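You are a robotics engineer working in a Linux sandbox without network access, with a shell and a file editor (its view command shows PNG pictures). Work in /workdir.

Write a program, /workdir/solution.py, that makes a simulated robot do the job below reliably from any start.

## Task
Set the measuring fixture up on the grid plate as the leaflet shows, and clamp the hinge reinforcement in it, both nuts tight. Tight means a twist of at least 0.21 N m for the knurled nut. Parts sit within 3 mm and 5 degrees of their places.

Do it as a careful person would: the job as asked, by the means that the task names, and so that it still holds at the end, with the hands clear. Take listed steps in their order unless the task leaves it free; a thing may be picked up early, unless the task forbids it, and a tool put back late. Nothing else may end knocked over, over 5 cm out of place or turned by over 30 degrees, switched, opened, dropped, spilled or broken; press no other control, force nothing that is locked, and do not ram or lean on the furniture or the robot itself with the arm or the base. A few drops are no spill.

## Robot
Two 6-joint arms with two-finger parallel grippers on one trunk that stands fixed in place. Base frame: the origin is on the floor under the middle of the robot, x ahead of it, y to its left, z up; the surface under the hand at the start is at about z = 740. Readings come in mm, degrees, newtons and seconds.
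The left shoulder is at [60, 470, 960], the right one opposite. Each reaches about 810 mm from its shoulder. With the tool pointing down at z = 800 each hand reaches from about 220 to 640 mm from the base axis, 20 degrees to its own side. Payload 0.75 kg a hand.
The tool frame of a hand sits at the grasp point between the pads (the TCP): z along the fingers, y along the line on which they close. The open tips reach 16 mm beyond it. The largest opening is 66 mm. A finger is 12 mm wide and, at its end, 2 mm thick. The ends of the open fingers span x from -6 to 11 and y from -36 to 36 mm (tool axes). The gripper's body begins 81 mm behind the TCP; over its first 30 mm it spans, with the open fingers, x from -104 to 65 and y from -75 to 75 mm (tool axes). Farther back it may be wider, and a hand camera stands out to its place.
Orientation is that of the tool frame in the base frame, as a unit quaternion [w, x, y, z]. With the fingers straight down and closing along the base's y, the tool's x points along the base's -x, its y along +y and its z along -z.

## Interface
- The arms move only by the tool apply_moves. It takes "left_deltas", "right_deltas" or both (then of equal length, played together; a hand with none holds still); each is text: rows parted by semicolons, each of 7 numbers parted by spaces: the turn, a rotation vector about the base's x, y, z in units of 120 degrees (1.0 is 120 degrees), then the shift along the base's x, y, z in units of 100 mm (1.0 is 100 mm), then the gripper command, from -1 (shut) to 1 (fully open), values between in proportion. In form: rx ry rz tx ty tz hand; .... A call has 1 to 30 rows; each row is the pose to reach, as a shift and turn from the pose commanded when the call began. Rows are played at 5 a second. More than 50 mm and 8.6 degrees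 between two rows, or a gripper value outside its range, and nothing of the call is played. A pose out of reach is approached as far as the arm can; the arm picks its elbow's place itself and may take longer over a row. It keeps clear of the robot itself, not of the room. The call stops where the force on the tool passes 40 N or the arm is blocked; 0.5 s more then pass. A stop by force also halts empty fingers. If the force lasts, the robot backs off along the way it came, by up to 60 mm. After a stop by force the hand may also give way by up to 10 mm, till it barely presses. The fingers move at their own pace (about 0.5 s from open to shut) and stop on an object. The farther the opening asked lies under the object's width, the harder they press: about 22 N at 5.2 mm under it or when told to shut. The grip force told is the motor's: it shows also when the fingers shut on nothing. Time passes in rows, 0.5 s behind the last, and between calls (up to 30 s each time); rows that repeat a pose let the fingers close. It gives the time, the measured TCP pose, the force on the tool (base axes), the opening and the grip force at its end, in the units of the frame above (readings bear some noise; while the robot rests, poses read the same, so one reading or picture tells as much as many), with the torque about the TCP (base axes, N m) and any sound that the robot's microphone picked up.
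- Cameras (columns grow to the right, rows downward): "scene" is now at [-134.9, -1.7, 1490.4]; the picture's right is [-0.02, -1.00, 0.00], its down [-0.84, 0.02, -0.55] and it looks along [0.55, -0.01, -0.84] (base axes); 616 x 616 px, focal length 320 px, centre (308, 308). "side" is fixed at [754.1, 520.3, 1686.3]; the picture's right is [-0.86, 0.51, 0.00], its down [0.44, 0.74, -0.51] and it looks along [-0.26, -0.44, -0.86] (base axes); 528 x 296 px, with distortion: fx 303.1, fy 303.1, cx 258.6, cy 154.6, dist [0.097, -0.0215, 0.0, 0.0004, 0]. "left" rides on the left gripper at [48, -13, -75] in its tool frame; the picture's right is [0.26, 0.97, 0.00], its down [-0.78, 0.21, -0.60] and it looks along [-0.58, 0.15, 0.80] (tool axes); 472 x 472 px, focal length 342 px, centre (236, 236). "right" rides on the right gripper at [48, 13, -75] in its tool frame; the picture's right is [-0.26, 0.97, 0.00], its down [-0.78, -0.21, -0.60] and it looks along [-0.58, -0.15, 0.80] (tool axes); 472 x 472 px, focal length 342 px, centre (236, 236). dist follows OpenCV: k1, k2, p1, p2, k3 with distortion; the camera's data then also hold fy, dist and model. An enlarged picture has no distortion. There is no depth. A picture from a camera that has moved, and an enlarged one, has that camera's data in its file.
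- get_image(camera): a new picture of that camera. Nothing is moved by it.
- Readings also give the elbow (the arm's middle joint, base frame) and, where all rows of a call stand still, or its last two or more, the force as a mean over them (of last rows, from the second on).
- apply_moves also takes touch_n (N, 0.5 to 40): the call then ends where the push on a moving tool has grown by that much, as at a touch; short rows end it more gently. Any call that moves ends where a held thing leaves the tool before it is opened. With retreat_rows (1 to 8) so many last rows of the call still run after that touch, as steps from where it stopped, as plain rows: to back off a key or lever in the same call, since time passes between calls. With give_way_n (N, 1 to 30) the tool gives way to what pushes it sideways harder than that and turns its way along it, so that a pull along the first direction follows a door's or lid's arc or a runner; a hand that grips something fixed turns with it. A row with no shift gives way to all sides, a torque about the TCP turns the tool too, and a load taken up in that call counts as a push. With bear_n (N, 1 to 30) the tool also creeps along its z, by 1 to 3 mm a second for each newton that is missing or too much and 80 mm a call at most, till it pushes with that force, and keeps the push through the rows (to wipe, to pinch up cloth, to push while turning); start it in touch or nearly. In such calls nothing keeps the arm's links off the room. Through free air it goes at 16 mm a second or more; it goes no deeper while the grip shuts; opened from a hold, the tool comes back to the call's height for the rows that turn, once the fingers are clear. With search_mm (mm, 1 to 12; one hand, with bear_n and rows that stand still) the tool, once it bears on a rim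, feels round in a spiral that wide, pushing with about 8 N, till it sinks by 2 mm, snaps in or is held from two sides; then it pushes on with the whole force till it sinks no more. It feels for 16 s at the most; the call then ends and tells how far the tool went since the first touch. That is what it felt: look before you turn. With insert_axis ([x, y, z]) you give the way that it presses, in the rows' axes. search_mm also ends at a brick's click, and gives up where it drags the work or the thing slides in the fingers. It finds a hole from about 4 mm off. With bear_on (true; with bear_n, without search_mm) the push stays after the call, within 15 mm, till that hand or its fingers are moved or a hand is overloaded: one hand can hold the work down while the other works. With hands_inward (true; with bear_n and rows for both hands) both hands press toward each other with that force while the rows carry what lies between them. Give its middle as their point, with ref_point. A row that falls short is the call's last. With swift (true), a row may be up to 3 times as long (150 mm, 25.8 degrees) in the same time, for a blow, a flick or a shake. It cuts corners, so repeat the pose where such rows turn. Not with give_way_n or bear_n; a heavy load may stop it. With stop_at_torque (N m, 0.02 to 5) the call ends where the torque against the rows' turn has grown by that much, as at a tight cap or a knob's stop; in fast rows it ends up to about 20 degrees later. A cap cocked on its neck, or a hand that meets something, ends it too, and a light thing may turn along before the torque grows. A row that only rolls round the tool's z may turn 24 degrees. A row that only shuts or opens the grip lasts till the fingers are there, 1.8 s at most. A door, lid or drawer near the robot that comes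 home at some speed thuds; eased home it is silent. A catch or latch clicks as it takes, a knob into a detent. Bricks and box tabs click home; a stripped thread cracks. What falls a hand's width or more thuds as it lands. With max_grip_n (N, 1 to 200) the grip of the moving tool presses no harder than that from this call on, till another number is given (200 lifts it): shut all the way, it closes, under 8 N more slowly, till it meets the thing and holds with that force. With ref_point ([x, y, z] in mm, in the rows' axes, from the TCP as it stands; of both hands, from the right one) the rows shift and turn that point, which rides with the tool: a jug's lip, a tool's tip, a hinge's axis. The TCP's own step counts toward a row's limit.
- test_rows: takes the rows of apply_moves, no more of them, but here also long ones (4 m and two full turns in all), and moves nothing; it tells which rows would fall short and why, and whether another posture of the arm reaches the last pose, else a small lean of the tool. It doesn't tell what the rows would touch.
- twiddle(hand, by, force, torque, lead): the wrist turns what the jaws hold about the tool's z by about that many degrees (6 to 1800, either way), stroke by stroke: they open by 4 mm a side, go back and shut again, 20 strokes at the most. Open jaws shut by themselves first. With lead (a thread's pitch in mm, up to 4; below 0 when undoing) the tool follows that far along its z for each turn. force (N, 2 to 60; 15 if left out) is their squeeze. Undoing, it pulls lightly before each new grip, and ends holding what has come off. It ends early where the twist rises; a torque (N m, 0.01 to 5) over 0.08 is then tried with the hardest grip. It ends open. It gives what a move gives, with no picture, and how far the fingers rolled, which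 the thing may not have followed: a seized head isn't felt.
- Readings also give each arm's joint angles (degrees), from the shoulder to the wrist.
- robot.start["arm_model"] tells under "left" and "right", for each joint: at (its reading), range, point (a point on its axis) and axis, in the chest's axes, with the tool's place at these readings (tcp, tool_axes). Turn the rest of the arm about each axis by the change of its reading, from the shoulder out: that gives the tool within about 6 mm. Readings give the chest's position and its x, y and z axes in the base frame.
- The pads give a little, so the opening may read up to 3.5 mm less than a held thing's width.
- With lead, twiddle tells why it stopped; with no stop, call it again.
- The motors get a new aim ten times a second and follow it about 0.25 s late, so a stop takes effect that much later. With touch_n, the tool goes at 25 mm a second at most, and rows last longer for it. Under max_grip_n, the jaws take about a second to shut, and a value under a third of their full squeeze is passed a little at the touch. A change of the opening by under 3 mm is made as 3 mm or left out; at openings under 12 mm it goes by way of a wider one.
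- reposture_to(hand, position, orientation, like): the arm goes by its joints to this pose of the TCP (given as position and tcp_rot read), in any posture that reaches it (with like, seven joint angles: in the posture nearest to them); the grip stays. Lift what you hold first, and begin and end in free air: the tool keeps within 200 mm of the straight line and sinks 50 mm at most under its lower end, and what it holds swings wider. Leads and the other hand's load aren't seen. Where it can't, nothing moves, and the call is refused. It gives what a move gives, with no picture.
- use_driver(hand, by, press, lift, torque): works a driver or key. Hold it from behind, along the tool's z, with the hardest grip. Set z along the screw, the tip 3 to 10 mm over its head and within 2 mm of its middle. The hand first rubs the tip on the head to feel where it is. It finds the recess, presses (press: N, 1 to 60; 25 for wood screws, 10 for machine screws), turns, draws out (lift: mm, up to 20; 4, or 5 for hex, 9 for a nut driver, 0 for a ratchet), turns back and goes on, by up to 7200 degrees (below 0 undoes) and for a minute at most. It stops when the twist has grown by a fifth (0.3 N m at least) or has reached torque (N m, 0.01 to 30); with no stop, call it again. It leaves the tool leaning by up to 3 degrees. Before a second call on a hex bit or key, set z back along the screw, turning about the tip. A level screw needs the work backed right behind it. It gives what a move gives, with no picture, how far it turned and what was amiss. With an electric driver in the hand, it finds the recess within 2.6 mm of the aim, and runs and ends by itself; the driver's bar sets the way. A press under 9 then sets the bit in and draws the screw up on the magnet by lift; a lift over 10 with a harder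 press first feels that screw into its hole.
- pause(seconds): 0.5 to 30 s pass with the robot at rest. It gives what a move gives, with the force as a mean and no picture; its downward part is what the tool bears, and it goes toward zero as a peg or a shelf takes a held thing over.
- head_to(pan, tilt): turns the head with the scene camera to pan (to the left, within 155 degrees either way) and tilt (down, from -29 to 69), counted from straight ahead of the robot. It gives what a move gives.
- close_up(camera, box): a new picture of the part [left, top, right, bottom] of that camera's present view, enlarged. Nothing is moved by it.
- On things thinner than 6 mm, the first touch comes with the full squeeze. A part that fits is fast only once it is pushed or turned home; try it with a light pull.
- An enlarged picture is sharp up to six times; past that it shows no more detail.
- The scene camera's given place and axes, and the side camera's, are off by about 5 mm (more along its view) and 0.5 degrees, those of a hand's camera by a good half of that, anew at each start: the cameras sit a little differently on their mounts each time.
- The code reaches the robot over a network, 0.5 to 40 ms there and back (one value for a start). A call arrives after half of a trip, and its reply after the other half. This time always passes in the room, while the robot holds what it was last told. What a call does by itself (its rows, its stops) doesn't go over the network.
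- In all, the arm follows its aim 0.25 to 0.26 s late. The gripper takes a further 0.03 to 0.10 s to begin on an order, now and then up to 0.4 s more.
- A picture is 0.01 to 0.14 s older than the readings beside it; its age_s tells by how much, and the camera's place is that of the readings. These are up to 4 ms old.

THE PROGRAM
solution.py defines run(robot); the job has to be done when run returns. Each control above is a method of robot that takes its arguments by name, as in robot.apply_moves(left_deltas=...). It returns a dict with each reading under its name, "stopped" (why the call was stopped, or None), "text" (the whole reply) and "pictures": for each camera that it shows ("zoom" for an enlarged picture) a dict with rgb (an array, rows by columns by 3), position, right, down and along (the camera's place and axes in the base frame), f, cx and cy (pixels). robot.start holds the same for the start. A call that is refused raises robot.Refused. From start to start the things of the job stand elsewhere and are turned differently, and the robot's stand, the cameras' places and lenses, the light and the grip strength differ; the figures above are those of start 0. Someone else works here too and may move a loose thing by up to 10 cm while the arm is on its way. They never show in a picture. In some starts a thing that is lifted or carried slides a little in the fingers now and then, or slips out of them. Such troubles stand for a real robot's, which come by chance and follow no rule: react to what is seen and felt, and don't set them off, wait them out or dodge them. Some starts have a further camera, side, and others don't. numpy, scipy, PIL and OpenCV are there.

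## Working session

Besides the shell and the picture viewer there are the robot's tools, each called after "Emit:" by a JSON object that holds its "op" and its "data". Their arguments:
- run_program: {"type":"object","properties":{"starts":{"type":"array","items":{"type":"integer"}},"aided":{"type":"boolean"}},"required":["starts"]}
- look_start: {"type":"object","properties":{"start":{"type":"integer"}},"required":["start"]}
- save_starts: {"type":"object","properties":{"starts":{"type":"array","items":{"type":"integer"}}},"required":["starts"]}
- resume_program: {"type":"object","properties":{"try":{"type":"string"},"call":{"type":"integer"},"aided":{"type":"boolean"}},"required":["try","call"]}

Start 0 reads:
t: 0.0
left_position: [354.4, 222.6, 1063.4]
left_tcp_rot: [-0.003, 0.001, 1.0, 0.004]
left_wrist_force: [0.5, 0.0, -0.9]
left_moment: [-0.05, -0.01, -0.05]
left_finger_gap: 65.9
left_grasp_force: 0.1
left_joint angles: [40.1, 5.3, 0.0, 82.8, 0.0, 92.6, 40.0]
left_elbow: [127.0, 413.9, 1253.0]
right_position: [341.8, -91.5, 994.9]
right_tcp_rot: [-0.004, -0.001, 1.0, -0.005]
right_wrist_force: [-0.3, -0.8, -0.4]
right_moment: [0.01, 0.0, -0.02]
right_finger_gap: 65.9
right_grasp_force: 0.1
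right_joint angles: [53.3, 23.7, 0.0, 69.4, 0.0, 87.7, 53.1]
right_elbow: [165.1, -330.1, 1210.8]
chest position: [0.1, -0.2, 960.0]
chest axes: [[1.0, 0.0, 0.0], [0.0, 1.0, 0.0], [0.0, 0.0, 1.0]]
head pan, tilt: [-1.3, 56.8]
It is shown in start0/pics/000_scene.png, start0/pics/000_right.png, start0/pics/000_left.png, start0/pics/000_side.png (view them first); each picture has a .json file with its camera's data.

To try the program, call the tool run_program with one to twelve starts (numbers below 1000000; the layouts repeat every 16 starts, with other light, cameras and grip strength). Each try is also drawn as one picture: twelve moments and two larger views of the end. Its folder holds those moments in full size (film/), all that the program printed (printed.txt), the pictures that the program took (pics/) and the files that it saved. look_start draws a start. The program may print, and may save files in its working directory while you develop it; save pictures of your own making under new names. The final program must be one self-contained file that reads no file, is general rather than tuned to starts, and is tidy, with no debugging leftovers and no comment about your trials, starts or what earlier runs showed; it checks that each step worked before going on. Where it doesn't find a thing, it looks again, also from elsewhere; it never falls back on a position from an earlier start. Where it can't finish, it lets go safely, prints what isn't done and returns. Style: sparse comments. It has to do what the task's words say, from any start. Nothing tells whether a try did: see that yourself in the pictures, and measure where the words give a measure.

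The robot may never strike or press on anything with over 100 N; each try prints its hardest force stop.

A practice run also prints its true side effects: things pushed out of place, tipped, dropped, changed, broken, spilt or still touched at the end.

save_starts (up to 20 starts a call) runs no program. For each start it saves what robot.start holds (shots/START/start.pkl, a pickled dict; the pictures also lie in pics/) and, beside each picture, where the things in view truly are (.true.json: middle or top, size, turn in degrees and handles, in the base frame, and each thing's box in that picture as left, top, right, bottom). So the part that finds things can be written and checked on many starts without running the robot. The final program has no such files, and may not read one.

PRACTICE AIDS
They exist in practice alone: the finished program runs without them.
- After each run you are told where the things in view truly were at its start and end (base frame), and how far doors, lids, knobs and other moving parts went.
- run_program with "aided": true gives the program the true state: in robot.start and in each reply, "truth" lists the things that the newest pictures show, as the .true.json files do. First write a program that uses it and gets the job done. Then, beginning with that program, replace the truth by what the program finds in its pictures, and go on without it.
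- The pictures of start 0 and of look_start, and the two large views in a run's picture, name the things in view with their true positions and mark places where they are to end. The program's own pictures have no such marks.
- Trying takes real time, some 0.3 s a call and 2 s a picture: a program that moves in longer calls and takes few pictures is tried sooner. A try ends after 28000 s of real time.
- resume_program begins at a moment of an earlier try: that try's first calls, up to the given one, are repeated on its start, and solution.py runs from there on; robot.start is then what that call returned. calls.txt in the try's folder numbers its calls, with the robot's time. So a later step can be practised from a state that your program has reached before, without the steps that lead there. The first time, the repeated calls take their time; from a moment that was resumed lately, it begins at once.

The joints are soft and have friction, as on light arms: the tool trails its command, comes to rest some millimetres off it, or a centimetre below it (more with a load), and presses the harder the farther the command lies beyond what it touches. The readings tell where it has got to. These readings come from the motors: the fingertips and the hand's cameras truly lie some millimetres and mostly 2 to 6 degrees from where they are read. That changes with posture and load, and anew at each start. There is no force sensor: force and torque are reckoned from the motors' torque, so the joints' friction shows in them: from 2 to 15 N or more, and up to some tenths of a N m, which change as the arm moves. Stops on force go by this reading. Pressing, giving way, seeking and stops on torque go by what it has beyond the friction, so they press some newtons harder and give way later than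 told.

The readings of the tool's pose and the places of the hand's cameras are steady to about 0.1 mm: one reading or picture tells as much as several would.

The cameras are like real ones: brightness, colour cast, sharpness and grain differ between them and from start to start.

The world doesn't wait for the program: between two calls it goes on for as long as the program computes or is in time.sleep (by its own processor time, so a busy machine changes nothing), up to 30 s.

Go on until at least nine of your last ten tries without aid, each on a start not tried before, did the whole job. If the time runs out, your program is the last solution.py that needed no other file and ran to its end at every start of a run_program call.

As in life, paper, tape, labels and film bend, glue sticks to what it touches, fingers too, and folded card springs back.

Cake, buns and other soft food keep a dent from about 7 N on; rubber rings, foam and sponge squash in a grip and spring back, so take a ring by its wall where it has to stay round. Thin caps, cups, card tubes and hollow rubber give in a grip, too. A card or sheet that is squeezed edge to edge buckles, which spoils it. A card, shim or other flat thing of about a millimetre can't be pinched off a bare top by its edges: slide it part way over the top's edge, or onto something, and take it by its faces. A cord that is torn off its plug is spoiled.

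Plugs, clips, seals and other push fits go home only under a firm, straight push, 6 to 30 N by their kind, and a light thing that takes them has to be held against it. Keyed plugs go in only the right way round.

```bash
cd /workdir; ls -laR . | head -50; cat start0/pics/*.json; nproc; free -g; python3 -c "import cv2, numpy, scipy; print(cv2.__version__, numpy.__version__, scipy.__version__)"; pip list 2>/dev/null | head -60
```

```text
.:
total 16
drwxr-xr-x  4 agent agent 4096 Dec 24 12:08 .
drwxr-xr-x 22 root  root  4096 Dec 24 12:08 ..
drwxr-xr-x  2 agent agent 4096 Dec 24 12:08 pics
drwxr-xr-x  3 agent agent 4096 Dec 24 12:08 start0

./pics:
total 8
drwxr-xr-x 2 agent agent 4096 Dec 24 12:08 .
drwxr-xr-x 4 agent agent 4096 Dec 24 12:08 ..

./start0:
total 12
drwxr-xr-x 3 agent agent 4096 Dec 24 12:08 .
drwxr-xr-x 4 agent agent 4096 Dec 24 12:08 ..
drwxr-xr-x 2 agent agent 4096 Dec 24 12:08 pics

./start0/pics:
total 1448
drwxr-xr-x 2 agent agent   4096 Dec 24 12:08 .
drwxr-xr-x 3 agent agent   4096 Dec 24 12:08 ..
-rw-r--r-- 1 agent agent    195 Jan  1  1970 000_left.json
-rw-r--r-- 1 agent agent 288027 Jan  1  1970 000_left.png
-rw-r--r-- 1 agent agent    198 Jan  1  1970 000_right.json
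-rw-r--r-- 1 agent agent 342798 Jan  1  1970 000_right.png
-rw-r--r-- 1 agent agent    196 Jan  1  1970 000_scene.json
-rw-r--r-- 1 agent agent 573315 Jan  1  1970 000_scene.png
-rw-r--r-- 1 agent agent    270 Jan  1  1970 000_side.json
-rw-r--r-- 1 agent agent 247242 Jan  1  1970 000_side.png
{"position": [306.9, 209.9, 1138.4], "right": [-0.2542, 0.967, 0.0108], "down": [0.7815, 0.1989, 0.5913], "along": [0.5697, 0.1588, -0.8064], "f": 341.6, "cx": 236.0, "cy": 236.0, "age_s": 0.035}{"position": [294.7, -77.4, 1069.4], "right": [0.2547, 0.9669, -0.0127], "down": [0.7813, -0.1981, 0.5918], "along": [0.5698, -0.1607, -0.8059], "f": 341.6, "cx": 236.0, "cy": 236.0, "age_s": 0.025}{"position": [-134.9, -1.7, 1490.4], "right": [-0.0232, -0.9997, 0.0], "down": [-0.8368, 0.0194, -0.5472], "along": [0.5471, -0.0127, -0.837], "f": 320.3, "cx": 308.0, "cy": 308.0, "age_s": 0.033}{"position": [754.1, 520.3, 1686.3], "right": [-0.8611, 0.5084, 0.0], "down": [0.4374, 0.7409, -0.5097], "along": [-0.2591, -0.4389, -0.8604], "f": 303.1, "cx": 258.6, "cy": 154.6, "fy": 303.1, "dist": [0.097, -0.0215, 0.0, 0.0004, 0], "model": "radial", "age_s": 0.013}2
               total        used        free      shared  buff/cache   available
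Mem:               3           0           3           0           0           3
Swap:              0           0           0
4.12.0 2.3.5 1.16.1
```

View /workdir/start0/pics/000_scene.png

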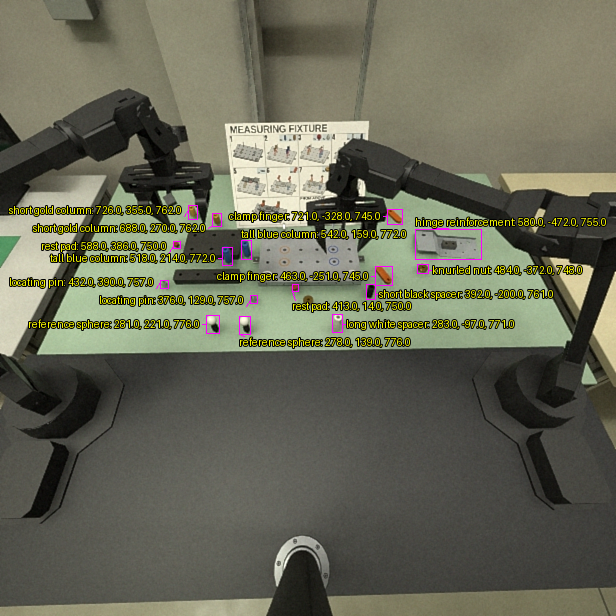

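View /workdir/start0/pics/000_right.png

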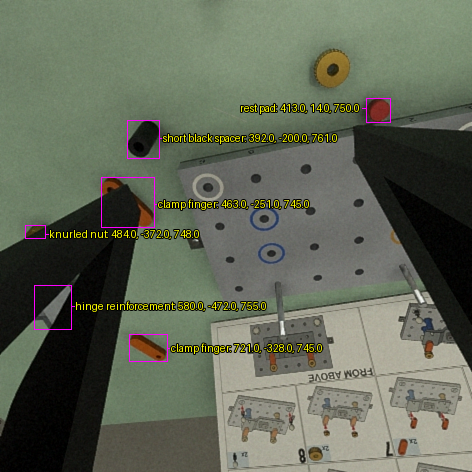

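View /workdir/start0/pics/000_left.png

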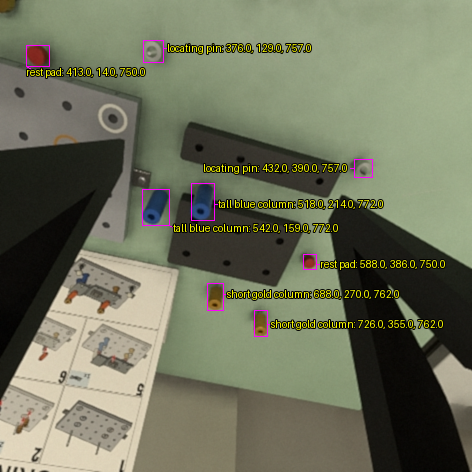

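View /workdir/start0/pics/000_side.png

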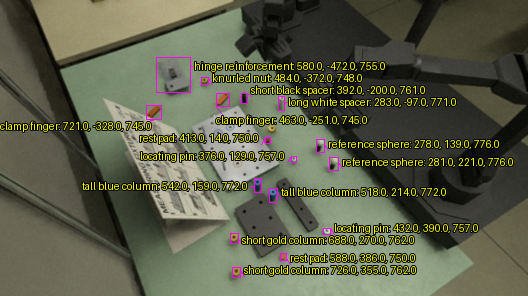

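Emit:
{"op": "save_starts", "data": {"starts": [0,1,2,3,4,5,6,7,8,9,10,11,12,13,14,15]}}

```text
shots/0: start.pkl, pics/000_scene.true.json, pics/000_right.true.json, pics/000_left.true.json, pics/000_side.true.json
shots/1: start.pkl, pics/000_scene.true.json, pics/000_right.true.json, pics/000_left.true.json, pics/000_side.true.json
shots/2: start.pkl, pics/000_scene.true.json, pics/000_right.true.json, pics/000_left.true.json, pics/000_side.true.json
shots/3: start.pkl, pics/000_scene.true.json, pics/000_right.true.json, pics/000_left.true.json, pics/000_side.true.json
shots/4: start.pkl, pics/000_scene.true.json, pics/000_right.true.json, pics/000_left.true.json, pics/000_side.true.json
shots/5: start.pkl, pics/000_scene.true.json, pics/000_right.true.json, pics/000_left.true.json, pics/000_side.true.json
shots/6: start.pkl, pics/000_scene.true.json, pics/000_right.true.json, pics/000_left.true.json, pics/000_side.true.json
shots/7: start.pkl, pics/000_scene.true.json, pics/000_right.true.json, pics/000_left.true.json, pics/000_side.true.json
shots/8: start.pkl, pics/000_scene.true.json, pics/000_right.true.json, pics/000_left.true.json, pics/000_side.true.json
shots/9: start.pkl, pics/000_scene.true.json, pics/000_right.true.json, pics/000_left.true.json, pics/000_side.true.json
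shots/10: start.pkl, pics/000_scene.true.json, pics/000_right.true.json, pics/000_left.true.json, pics/000_side.true.json
shots/11: start.pkl, pics/000_scene.true.json, pics/000_right.true.json, pics/000_left.true.json, pics/000_side.true.json
shots/12: start.pkl, pics/000_scene.true.json, pics/000_right.true.json, pics/000_left.true.json, pics/000_side.true.json
shots/13: start.pkl, pics/000_scene.true.json, pics/000_right.true.json, pics/000_left.true.json, pics/000_side.true.json
shots/14: start.pkl, pics/000_scene.true.json, pics/000_right.true.json, pics/000_left.true.json, pics/000_side.true.json
shots/15: start.pkl, pics/000_scene.true.json, pics/000_right.true.json, pics/000_left.true.json, pics/000_side.true.json
```

```bash
cd /workdir; cat > solution.py <<'EOF'
import numpy as np, pickle
from PIL import Image
def run(robot):
    s = robot.start
    for k, v in s.items():
        if k != 'pictures':
            print(k, repr(v)[:3000])
    print([m for m in dir(robot) if not m.startswith('__')])
    r = robot.apply_moves(left_deltas="0 0 0 0 0.4 0 1; 0 0 0 0 0.8 0 1; 0 0 0 0 1.2 0 1", right_deltas="0 0 0 0 -0.4 0.2 1; 0 0 0 0 -0.8 0.4 1; 0 0 0 0 -1.2 0.6 1")
    print({k: v for k, v in r.items() if k not in ('pictures','truth')})
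    print(r['pictures'].keys())
    r = robot.apply_moves(right_deltas="0 0 0 0 -0.4 0 1; 0 0 0 0 -0.8 0 1; 0 0 0 0 -1.2 0 1")
    for box in ([220,110,380,230],[220,115,300,195],[295,115,375,195],[220,160,300,240],[295,160,375,240],[240,220,380,300],[160,200,270,310],[400,200,500,300],[190,270,300,350],[290,260,400,350]):
        r = robot.close_up(camera='scene', box=box)
        print({k: (v if k!='rgb' else v.shape) for k, v in r['pictures']['zoom'].items()})
EOF
```

```text
(no output)
```

Emit:
{"op": "run_program", "data": {"starts": [0], "aided": true}}

```text
start 0: the program ran to its end; ended at 3 s after 12 calls; force stops 0; side effects: none; picture: runs/002_start0/film.png
truly, at the start (base frame, mm): short gold column middle [726.0, 355.0, 762.0], turned 174.0 degrees; locating pin middle [376.0, 129.0, 757.0], turned -74.0 degrees; short gold column middle [688.0, 270.0, 762.0], turned 30.0 degrees; rest pad middle [588.0, 386.0, 750.0], turned 179.0 degrees; tall blue column middle [542.0, 159.0, 772.0], turned -159.0 degrees; locating pin middle [432.0, 390.0, 757.0], turned -25.0 degrees; tall blue column middle [518.0, 214.0, 772.0], turned -121.0 degrees; rest pad middle [413.0, 14.0, 750.0], turned 127.0 degrees; reference sphere middle [281.0, 221.0, 776.0], turned -102.0 degrees; reference sphere middle [278.0, 139.0, 776.0], turned -32.0 degrees; hinge reinforcement middle [580.0, -472.0, 755.0], turned 84.0 degrees; short black spacer middle [392.0, -200.0, 761.0], turned -140.0 degrees; clamp finger middle [463.0, -251.0, 745.0], turned 115.0 degrees; long white spacer middle [283.0, -97.0, 771.0], turned -120.0 degrees; clamp finger middle [721.0, -328.0, 745.0], turned -61.0 degrees; knurled nut middle [484.0, -372.0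, 748.0], turned 100.0 degrees
truly, at the end (base frame, mm): short gold column middle [726.0, 355.0, 762.0], turned 174.0 degrees; locating pin middle [376.0, 129.0, 757.0], turned -74.0 degrees; short gold column middle [688.0, 270.0, 762.0], turned 30.0 degrees; rest pad middle [588.0, 386.0, 750.0], turned 179.0 degrees; tall blue column middle [542.0, 159.0, 772.0], turned -159.0 degrees; locating pin middle [432.0, 390.0, 757.0], turned -25.0 degrees; tall blue column middle [518.0, 214.0, 772.0], turned -121.0 degrees; rest pad middle [413.0, 14.0, 750.0], turned 127.0 degrees; reference sphere middle [281.0, 221.0, 776.0], turned -102.0 degrees; reference sphere middle [278.0, 139.0, 776.0], turned -32.0 degrees; hinge reinforcement middle [580.0, -472.0, 755.0], turned 84.0 degrees; short black spacer middle [392.0, -200.0, 761.0], turned -140.0 degrees; clamp finger middle [463.0, -251.0, 745.0], turned 115.0 degrees; long white spacer middle [283.0, -97.0, 771.0], turned -120.0 degrees; clamp finger middle [721.0, -328.0, 745.0], turned -61.0 degrees; knurled nut middle [484.0, -372.0, 748.0], turned 100.0 degrees
.9997,  0.    ]), 'down': array([-0.8368,  0.0194, -0.5472]), 'along': array([ 0.5471, -0.0127, -0.837 ]), 'f': 1233.2, 'cx': 338.8, 'cy': 839.3, 'age_s': 0.044, 'rgb': (616, 616, 3)}
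{'position': array([-134.9,   -1.7, 1490.4]), 'right': array([-0.0232, -0.9997,  0.    ]), 'down': array([-0.8368,  0.0194, -0.5472]), 'along': array([ 0.5471, -0.0127, -0.837 ]), 'f': 2466.3, 'cx': 677.6, 'cy': 1486.1, 'age_s': 0.017, 'rgb': (616, 616, 3)}
{'position': array([-134.9,   -1.7, 1490.4]), 'right': array([-0.0232, -0.9997,  0.    ]), 'down': array([-0.8368,  0.0194, -0.5472]), 'along': array([ 0.5471, -0.0127, -0.837 ]), 'f': 2466.3, 'cx': 100.1, 'cy': 1486.1, 'age_s': 0.014, 'rgb': (616, 616, 3)}
{'position': array([-134.9,   -1.7, 1490.4]), 'right': array([-0.0232, -0.9997,  0.    ]), 'down': array([-0.8368,  0.0194, -0.5472]), 'along': array([ 0.5471, -0.0127, -0.837 ]), 'f': 2466.3, 'cx': 677.6, 'cy': 1139.6, 'age_s': 0.044, 'rgb': (616, 616, 3)}
{'position': array([-134.9,   -1.7, 1490.4]), 'right': array([-0.0232, -0.9997,  0.    ]), 'down': array([-0.8368,  0.0194, -0.5472]), 'along': array([ 0.5471, -0.0127, -0.837 ]), 'f': 2466.3, 'cx': 100.1, 'cy': 1139.6, 'age_s': 0.04, 'rgb': (616, 616, 3)}
{'position': array([-134.9,   -1.7, 1490.4]), 'right': array([-0.0232, -0.9997,  0.    ]), 'down': array([-0.8368,  0.0194, -0.5472]), 'along': array([ 0.5471, -0.0127, -0.837 ]), 'f': 1409.3, 'cx': 299.2, 'cy': 519.2, 'age_s': 0.014, 'rgb': (616, 616, 3)}
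{'position': array([-134.9,   -1.7, 1490.4]), 'right': array([-0.0232, -0.9997,  0.    ]), 'down': array([-0.8368,  0.0194, -0.5472]), 'along': array([ 0.5471, -0.0127, -0.837 ]), 'f': 1793.7, 'cx': 828.8, 'cy': 604.8, 'age_s': 0.044, 'rgb': (616, 616, 3)}
{'position': array([-134.9,   -1.7, 1490.4]), 'right': array([-0.0232, -0.9997,  0.    ]), 'down': array([-0.8368,  0.0194, -0.5472]), 'along': array([ 0.5471, -0.0127, -0.837 ]), 'f': 1973.0, 'cx': -566.7, 'cy': 665.3, 'age_s': 0.04, 'rgb': (616, 616, 3)}
{'position': array([-134.9,   -1.7, 1490.4]), 'right': array([-0.0232, -0.9997,  0.    ]), 'down': array([-0.8368,  0.0194, -0.5472]), 'along': array([ 0.5471, -0.0127, -0.837 ]), 'f': 1793.7, 'cx': 660.8, 'cy': 296.8, 'age_s': 0.014, 'rgb': (616, 616, 3)}
{'position': array([-134.9,   -1.7, 1490.4]), 'right': array([-0.0232, -0.9997,  0.    ]), 'down': array([-0.8368,  0.0194, -0.5472]), 'along': array([ 0.5471, -0.0127, -0.837 ]), 'f': 1793.7, 'cx': 100.8, 'cy': 324.8, 'age_s': 0.044, 'rgb': (616, 616, 3)}
```

```bash
cd /workdir; ls -R runs/002_start0; head -c 14000 runs/002_start0/printed.txt; cat runs/002_start0/calls.txt
```

```text
runs/002_start0:
calls.txt
film
film.png
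pics
printed.txt
solution.py

runs/002_start0/film:
00_0s.png
01_0s.png
02_0s.png
03_0s.png
04_0s.png
05_0s.png
06_3s.png
07_3s.png
08_3s.png
09_3s.png
10_3s.png
11_3s.png

runs/002_start0/pics:
000_left.json
000_left.png
000_right.json
000_right.png
000_scene.json
000_scene.png
000_side.json
000_side.png
003_zoom.json
003_zoom.png
004_zoom.json
004_zoom.png
005_zoom.json
005_zoom.png
006_zoom.json
006_zoom.png
007_zoom.json
007_zoom.png
008_zoom.json
008_zoom.png
009_zoom.json
009_zoom.png
010_zoom.json
010_zoom.png
011_zoom.json
011_zoom.png
012_zoom.json
012_zoom.png
stopped None
text 't: 0.0\nleft_position: [354.4, 222.6, 1063.4]\nleft_tcp_rot: [-0.003, 0.001, 1.0, 0.004]\nleft_wrist_force: [0.5, 0.0, -0.9]\nleft_moment: [-0.05, -0.01, -0.05]\nleft_finger_gap: 65.9\nleft_grasp_force: 0.1\nleft_joint angles: [40.1, 5.3, 0.0, 82.8, 0.0, 92.6, 40.0]\nleft_elbow: [127.0, 413.9, 1253.0]\nright_position: [341.8, -91.5, 994.9]\nright_tcp_rot: [-0.004, -0.001, 1.0, -0.005]\nright_wrist_force: [-0.3, -0.8, -0.4]\nright_moment: [0.01, 0.0, -0.02]\nright_finger_gap: 65.9\nright_grasp_force: 0.1\nright_joint angles: [53.3, 23.7, 0.0, 69.4, 0.0, 87.7, 53.1]\nright_elbow: [165.1, -330.1, 1210.8]\nchest position: [0.1, -0.2, 960.0]\nchest axes: [[1.0, 0.0, 0.0], [0.0, 1.0, 0.0], [0.0, 0.0, 1.0]]\nhead pan, tilt: [-1.3, 56.8]'
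t 0.0
left_position [354.4, 222.6, 1063.4]
left_tcp_rot [-0.003, 0.001, 1.0, 0.004]
left_wrist_force [0.5, 0.0, -0.9]
left_moment [-0.05, -0.01, -0.05]
left_finger_gap 65.9
left_grasp_force 0.1
left_joint angles [40.1, 5.3, 0.0, 82.8, 0.0, 92.6, 40.0]
left_elbow [127.0, 413.9, 1253.0]
right_position [341.8, -91.5, 994.9]
right_tcp_rot [-0.004, -0.001, 1.0, -0.005]
right_wrist_force [-0.3, -0.8, -0.4]
right_moment [0.01, 0.0, -0.02]
right_finger_gap 65.9
right_grasp_force 0.1
right_joint angles [53.3, 23.7, 0.0, 69.4, 0.0, 87.7, 53.1]
right_elbow [165.1, -330.1, 1210.8]
chest position [0.1, -0.2, 960.0]
chest axes [[1.0, 0.0, 0.0], [0.0, 1.0, 0.0], [0.0, 0.0, 1.0]]
head pan, tilt [-1.3, 56.8]
truth [{'name': 'short gold column', 'centre': [726.0, 355.0, 762.0], 'size': [22.0, 22.0, 44.0], 'yaw': 174.0, 'tilt': 0, 'foot_top_z': [740.0, 784.0]}, {'name': 'locating pin', 'centre': [376.0, 129.0, 757.0], 'size': [18.0, 18.0, 33.0], 'yaw': -74.0, 'tilt': 0, 'foot_top_z': [740.0, 773.0]}, {'name': 'short gold column', 'centre': [688.0, 270.0, 762.0], 'size': [22.0, 22.0, 44.0], 'yaw': 30.0, 'tilt': 0, 'foot_top_z': [740.0, 784.0]}, {'name': 'rest pad', 'centre': [588.0, 386.0, 750.0], 'size': [18.0, 18.0, 20.0], 'yaw': 179.0, 'tilt': 0, 'foot_top_z': [740.0, 760.0]}, {'name': 'tall blue column', 'centre': [542.0, 159.0, 772.0], 'size': [22.0, 22.0, 64.0], 'yaw': -159.0, 'tilt': 0, 'foot_top_z': [740.0, 804.0]}, {'name': 'locating pin', 'centre': [432.0, 390.0, 757.0], 'size': [18.0, 18.0, 33.0], 'yaw': -25.0, 'tilt': 0, 'foot_top_z': [740.0, 773.0]}, {'name': 'tall blue column', 'centre': [518.0, 214.0, 772.0], 'size': [22.0, 22.0, 64.0], 'yaw': -121.0, 'tilt': 0, 'foot_top_z': [740.0, 804.0]}, {'name': 'rest pad', 'centre': [413.0, 14.0, 750.0], 'size': [18.0, 18.0, 20.0], 'yaw':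 127.0, 'tilt': 0, 'foot_top_z': [740.0, 760.0]}, {'name': 'reference sphere', 'centre': [281.0, 221.0, 776.0], 'size': [25.0, 25.0, 72.0], 'yaw': -102.0, 'tilt': 0, 'foot_top_z': [740.0, 811.0]}, {'name': 'reference sphere', 'centre': [278.0, 139.0, 776.0], 'size': [25.0, 25.0, 72.0], 'yaw': -32.0, 'tilt': 0, 'foot_top_z': [740.0, 811.0]}, {'name': 'hinge reinforcement', 'centre': [580.0, -472.0, 755.0], 'size': [200.0, 86.0, 30.0], 'yaw': 84.0, 'tilt': 0, 'foot_top_z': [740.0, 770.0]}, {'name': 'short black spacer', 'centre': [392.0, -200.0, 761.0], 'size': [20.0, 19.0, 42.0], 'yaw': -140.0, 'tilt': 0, 'foot_top_z': [740.0, 782.0]}, {'name': 'clamp finger', 'centre': [463.0, -251.0, 745.0], 'size': [22.0, 68.0, 10.0], 'yaw': 115.0, 'tilt': 0, 'foot_top_z': [740.0, 750.0]}, {'name': 'long white spacer', 'centre': [283.0, -97.0, 771.0], 'size': [20.0, 19.0, 62.0], 'yaw': -120.0, 'tilt': 0, 'foot_top_z': [740.0, 802.0]}, {'name': 'clamp finger', 'centre': [721.0, -328.0, 745.0], 'size': [22.0, 68.0, 10.0], 'yaw': -61.0, 'tilt': 0, 'foot_top_z': [740.0, 750.0]}, {'name': 'knurled nut', 'centre': [484.0, -372.0, 748.0], 'size': [28.0, 27.0, 16.0], 'yaw': 100.0, 'tilt': 0, 'foot_top_z': [740.0, 756.0]}]
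arm_model {'left': {'at': [40.08, 5.31, 0.0, 82.8, -0.05, 92.57, 39.96], 'range': [[-175.0, 175.0], [-104.0, 70.0], [0.0, 0.0], [2.0, 178.0], [-175.0, 175.0], [-105.0, 126.0], [-175.0, 175.0]], 'point': [[60.0, 470.0, -48.1], [60.0, 470.0, 0.0], [60.0, 470.0, 0.0], [126.6, 413.9, 293.2], [279.6, 285.2, 299.8], [356.0, 220.9, 303.1], [355.1, 221.8, 198.4]], 'axis': [[0.0, 0.0, -1.0], [0.6439, 0.7651, 0.0], [0.0, 0.0, 0.0], [0.6439, 0.7651, 0.0], [-0.7647, 0.6435, -0.033], [0.6438, 0.7652, 0.0008], [0.0086, -0.0083, 0.9999]], 'slides': [False, False, False, False, False, False, False], 'tcp': [354.4, 222.5, 103.4], 'tool_axes': [[-1.0, 0.0012, 0.0078], [0.0012, 1.0, 0.0082], [-0.0078, 0.0083, -0.9999]]}, 'right': {'at': [53.3, 23.71, 0.0, 69.38, 0.04, 87.71, 53.14], 'range': [[-175.0, 175.0], [-104.0, 70.0], [0.0, 0.0], [2.0, 178.0], [-175.0, 175.0], [-105.0, 126.0], [-175.0, 175.0]], 'point': [[60.0, -470.0, -48.0], [60.0, -470.0, 0.0], [60.0, -470.0, 0.0], [164.7, -329.6, 250.7], [284.0, -169.5, 240.0], [343.7, -89.4, 234.6], [342.8, -90.5, 129.9]], 'axis': [[0.0, 0.0, 1.0], [-0.8017, 0.5977, 0.0], [0.0, 0.0, 0.0], [-0.8017, 0.5977, 0.0], [0.5968, 0.8006, -0.0538], [-0.8017, 0.5977, 0.0008], [-0.0089, -0.0106, -0.9999]], 'slides': [False, False, False, False, False, False, False], 'tcp': [342.0, -91.5, 34.9], 'tool_axes': [[-1.0, -0.0018, 0.0081], [-0.0019, 0.9999, -0.0106], [-0.0081, -0.0106, -0.9999]]}}
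['Refused', '_answer', '_n', 'start']
{'stopped': None, 'text': "t: 1.2\nleft_position: [356.7, 338.5, 1062.4]\nleft_tcp_rot: [-0.01, 0.001, 1.0, 0.006]\nleft_wrist_force: [14.1, -5.7, 6.0]\nleft_moment: [0.12, 0.33, 0.05]\nleft_finger_gap: 65.9\nleft_grasp_force: 0.1\nleft_joint angles: [24.0, -5.7, 0.0, 96.2, -0.2, 91.0, 23.9]\nleft_elbow: [87.3, 457.9, 1264.0]\nright_position: [343.7, -205.9, 1052.9]\nright_tcp_rot: [-0.005, -0.001, 1.0, -0.005]\nright_wrist_force: [9.9, 10.5, 3.7]\nright_moment: [0.36, -0.24, -0.05]\nright_finger_gap: 65.9\nright_grasp_force: 0.1\nright_joint angles: [43.0, 6.0, 0.0, 83.9, 0.0, 91.0, 42.8]\nright_elbow: [125.9, -407.9, 1252.0]\nleft joints allow a turn about the tool's z of: [190.0, -150.0]\nright joints allow a turn about the tool's z of: [130.0, -210.0]\nchest position: [0.1, -0.2, 960.0]\nchest axes: [[1.0, 0.0, 0.0], [0.0, 1.0, 0.0], [0.0, 0.0, 1.0]]\nhead pan, tilt: [-1.3, 56.8]", 't': 1.2, 'left_position': [356.7, 338.5, 1062.4], 'left_tcp_rot': [-0.01, 0.001, 1.0, 0.006], 'left_wrist_force': [14.1, -5.7, 6.0], 'left_moment': [0.12, 0.33, 0.05], 'left_finger_gap': 65.9, 'left_grasp_force': 0.1, 'left_joint angles': [24.0, -5.7, 0.0, 96.2, -0.2, 91.0, 23.9], 'left_elbow': [87.3, 457.9, 1264.0], 'right_position': [343.7, -205.9, 1052.9], 'right_tcp_rot': [-0.005, -0.001, 1.0, -0.005], 'right_wrist_force': [9.9, 10.5, 3.7], 'right_moment': [0.36, -0.24, -0.05], 'right_finger_gap': 65.9, 'right_grasp_force': 0.1, 'right_joint angles': [43.0, 6.0, 0.0, 83.9, 0.0, 91.0, 42.8], 'right_elbow': [125.9, -407.9, 1252.0], "left joints allow a turn about the tool's z of": [190.0, -150.0], "right joints allow a turn about the tool's z of": [130.0, -210.0], 'chest position': [0.1, -0.2, 960.0], 'chest axes': [[1.0, 0.0, 0.0], [0.0, 1.0, 0.0],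 [0.0, 0.0, 1.0]], 'head pan, tilt': [-1.3, 56.8]}
dict_keys([])
{'position': array([-134.9,   -1.7, 1490.4]), 'right': array([-0.0232, -0.9997,  0.    ]), 'down': array([-0.8368,  0.0194, -0.5472]), 'along': array([ 0.5471, -0.0127, -0.837 ]), 'f': 1233.2, 'cx': 338.8, 'cy': 839.3, 'age_s': 0.044, 'rgb': (616, 616, 3)}
{'position': array([-134.9,   -1.7, 1490.4]), 'right': array([-0.0232, -0.9997,  0.    ]), 'down': array([-0.8368,  0.0194, -0.5472]), 'along': array([ 0.5471, -0.0127, -0.837 ]), 'f': 2466.3, 'cx': 677.6, 'cy': 1486.1, 'age_s': 0.017, 'rgb': (616, 616, 3)}
{'position': array([-134.9,   -1.7, 1490.4]), 'right': array([-0.0232, -0.9997,  0.    ]), 'down': array([-0.8368,  0.0194, -0.5472]), 'along': array([ 0.5471, -0.0127, -0.837 ]), 'f': 2466.3, 'cx': 100.1, 'cy': 1486.1, 'age_s': 0.014, 'rgb': (616, 616, 3)}
{'position': array([-134.9,   -1.7, 1490.4]), 'right': array([-0.0232, -0.9997,  0.    ]), 'down': array([-0.8368,  0.0194, -0.5472]), 'along': array([ 0.5471, -0.0127, -0.837 ]), 'f': 2466.3, 'cx': 677.6, 'cy': 1139.6, 'age_s': 0.044, 'rgb': (616, 616, 3)}
{'position': array([-134.9,   -1.7, 1490.4]), 'right': array([-0.0232, -0.9997,  0.    ]), 'down': array([-0.8368,  0.0194, -0.5472]), 'along': array([ 0.5471, -0.0127, -0.837 ]), 'f': 2466.3, 'cx': 100.1, 'cy': 1139.6, 'age_s': 0.04, 'rgb': (616, 616, 3)}
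{'position': array([-134.9,   -1.7, 1490.4]), 'right': array([-0.0232, -0.9997,  0.    ]), 'down': array([-0.8368,  0.0194, -0.5472]), 'along': array([ 0.5471, -0.0127, -0.837 ]), 'f': 1409.3, 'cx': 299.2, 'cy': 519.2, 'age_s': 0.014, 'rgb': (616, 616, 3)}
{'position': array([-134.9,   -1.7, 1490.4]), 'right': array([-0.0232, -0.9997,  0.    ]), 'down': array([-0.8368,  0.0194, -0.5472]), 'along': array([ 0.5471, -0.0127, -0.837 ]), 'f': 1793.7, 'cx': 828.8, 'cy': 604.8, 'age_s': 0.044, 'rgb': (616, 616, 3)}
{'position': array([-134.9,   -1.7, 1490.4]), 'right': array([-0.0232, -0.9997,  0.    ]), 'down': array([-0.8368,  0.0194, -0.5472]), 'along': array([ 0.5471, -0.0127, -0.837 ]), 'f': 1973.0, 'cx': -566.7, 'cy': 665.3, 'age_s': 0.04, 'rgb': (616, 616, 3)}
{'position': array([-134.9,   -1.7, 1490.4]), 'right': array([-0.0232, -0.9997,  0.    ]), 'down': array([-0.8368,  0.0194, -0.5472]), 'along': array([ 0.5471, -0.0127, -0.837 ]), 'f': 1793.7, 'cx': 660.8, 'cy': 296.8, 'age_s': 0.014, 'rgb': (616, 616, 3)}
{'position': array([-134.9,   -1.7, 1490.4]), 'right': array([-0.0232, -0.9997,  0.    ]), 'down': array([-0.8368,  0.0194, -0.5472]), 'along': array([ 0.5471, -0.0127, -0.837 ]), 'f': 1793.7, 'cx': 100.8, 'cy': 324.8, 'age_s': 0.044, 'rgb': (616, 616, 3)}
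1 1.2 s apply_moves
2 2.3 s apply_moves
3 2.3 s close_up
4 2.4 s close_up
5 2.4 s close_up
6 2.4 s close_up
7 2.4 s close_up
8 2.5 s close_up
9 2.5 s close_up
10 2.5 s close_up
11 2.6 s close_up
12 2.6 s close_up
```

```bash
cd /workdir; ls shots/0/pics; cat shots/0/pics/000_scene.true.json
```

```text
000_left.json
000_left.png
000_left.true.json
000_right.json
000_right.png
000_right.true.json
000_scene.json
000_scene.png
000_scene.true.json
000_side.json
000_side.png
000_side.true.json
{"time_s": 0.0, "things": [{"name": "short gold column", "centre": [726.0, 355.0, 762.0], "size": [22.0, 22.0, 44.0], "yaw": 174.0, "tilt": 0, "foot_top_z": [740.0, 784.0], "box": [188, 205, 197, 219]}, {"name": "locating pin", "centre": [376.0, 129.0, 757.0], "size": [18.0, 18.0, 33.0], "yaw": -74.0, "tilt": 0, "foot_top_z": [740.0, 773.0], "box": [250, 295, 257, 303]}, {"name": "short gold column", "centre": [688.0, 270.0, 762.0], "size": [22.0, 22.0, 44.0], "yaw": 30.0, "tilt": 0, "foot_top_z": [740.0, 784.0], "box": [212, 213, 221, 226]}, {"name": "rest pad", "centre": [588.0, 386.0, 750.0], "size": [18.0, 18.0, 20.0], "yaw": 179.0, "tilt": 0, "foot_top_z": [740.0, 760.0], "box": [173, 241, 180, 248]}, {"name": "tall blue column", "centre": [542.0, 159.0, 772.0], "size": [22.0, 22.0, 64.0], "yaw": -159.0, "tilt": 0, "foot_top_z": [740.0, 804.0], "box": [241, 240, 251, 259]}, {"name": "locating pin", "centre": [432.0, 390.0, 757.0], "size": [18.0, 18.0, 33.0], "yaw": -25.0, "tilt": 0, "foot_top_z": [740.0, 773.0], "box": [160, 280, 168, 288]}, {"name": "tall blue column", "centre": [518.0, 214.0, 772.0], "size": [22.0, 22.0, 64.0], "yaw": -121.0, "tilt": 0, "foot_top_z": [740.0, 804.0], "box": [222, 247, 232, 265]}, {"name": "rest pad", "centre": [413.0, 14.0, 750.0], "size": [18.0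, 18.0, 20.0], "yaw": 127.0, "tilt": 0, "foot_top_z": [740.0, 760.0], "box": [292, 284, 298, 291]}, {"name": "reference sphere", "centre": [281.0, 221.0, 776.0], "size": [25.0, 25.0, 72.0], "yaw": -102.0, "tilt": 0, "foot_top_z": [740.0, 811.0], "box": [206, 315, 219, 333]}, {"name": "reference sphere", "centre": [278.0, 139.0, 776.0], "size": [25.0, 25.0, 72.0], "yaw": -32.0, "tilt": 0, "foot_top_z": [740.0, 811.0], "box": [239, 316, 250, 334]}, {"name": "hinge reinforcement", "centre": [580.0, -472.0, 755.0], "size": [200.0, 86.0, 30.0], "yaw": 84.0, "tilt": 0, "foot_top_z": [740.0, 770.0], "box": [415, 229, 481, 259]}, {"name": "short black spacer", "centre": [392.0, -200.0, 761.0], "size": [20.0, 19.0, 42.0], "yaw": -140.0, "tilt": 0, "foot_top_z": [740.0, 782.0], "box": [366, 284, 375, 299]}, {"name": "clamp finger", "centre": [463.0, -251.0, 745.0], "size": [22.0, 68.0, 10.0], "yaw": 115.0, "tilt": 0, "foot_top_z": [740.0, 750.0], "box": [375, 266, 392, 285]}, {"name": "long white spacer", "centre": [283.0, -97.0, 771.0], "size": [20.0, 19.0, 62.0], "yaw": -120.0, "tilt": 0, "foot_top_z": [740.0, 802.0], "box": [332, 314, 342, 332]}, {"name": "clamp finger", "centre": [721.0, -328.0, 745.0], "size": [22.0, 68.0, 10.0], "yaw": -61.0, "tilt": 0, "foot_top_z": [740.0, 750.0], "box": [387, 209, 402, 224]}, {"name": "knurled nut", "centre": [484.0, -372.0, 748.0], "size": [28.0, 27.0, 16.0], "yaw": 100.0, "tilt": 0, "foot_top_z": [740.0, 756.0], "box": [417, 264, 428, 273]}]}
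```

View /workdir/runs/002_start0/pics/003_zoom.png

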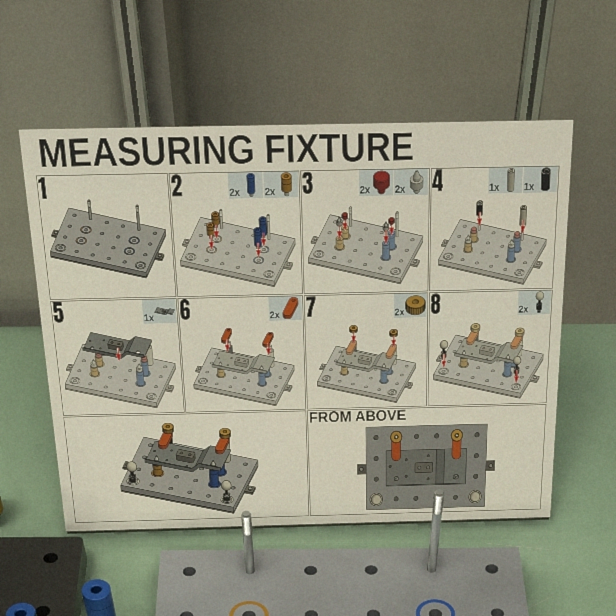

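```bash
cd /workdir; mkdir -p tmp; cat > tools_m.py <<'EOF'
import sys
from PIL import Image
def mont(out, files, cols=2, scale=1.0):
    ims=[Image.open(f).convert('RGB') for f in files]
    if scale!=1: ims=[i.resize((int(i.width*scale),int(i.height*scale)),Image.LANCZOS) for i in ims]
    w=max(i.width for i in ims);h=max(i.height for i in ims)
    rows=(len(ims)+cols-1)//cols
    M=Image.new('RGB',(w*cols,h*rows))
    for k,i in enumerate(ims): M.paste(i,((k%cols)*w,(k//cols)*h))
    M.save(out)
if __name__=='__main__':
    mont(sys.argv[1], sys.argv[4:], int(sys.argv[2]), float(sys.argv[3]))
EOF
P=runs/002_start0/pics; python3 tools_m.py tmp/a.png 2 1 $P/004_zoom.png $P/005_zoom.png $P/006_zoom.png $P/007_zoom.png;  python3 tools_m.py tmp/b.png 3 1 $P/008_zoom.png $P/009_zoom.png $P/010_zoom.png $P/011_zoom.png $P/012_zoom.png
```

```text
(no output)
```

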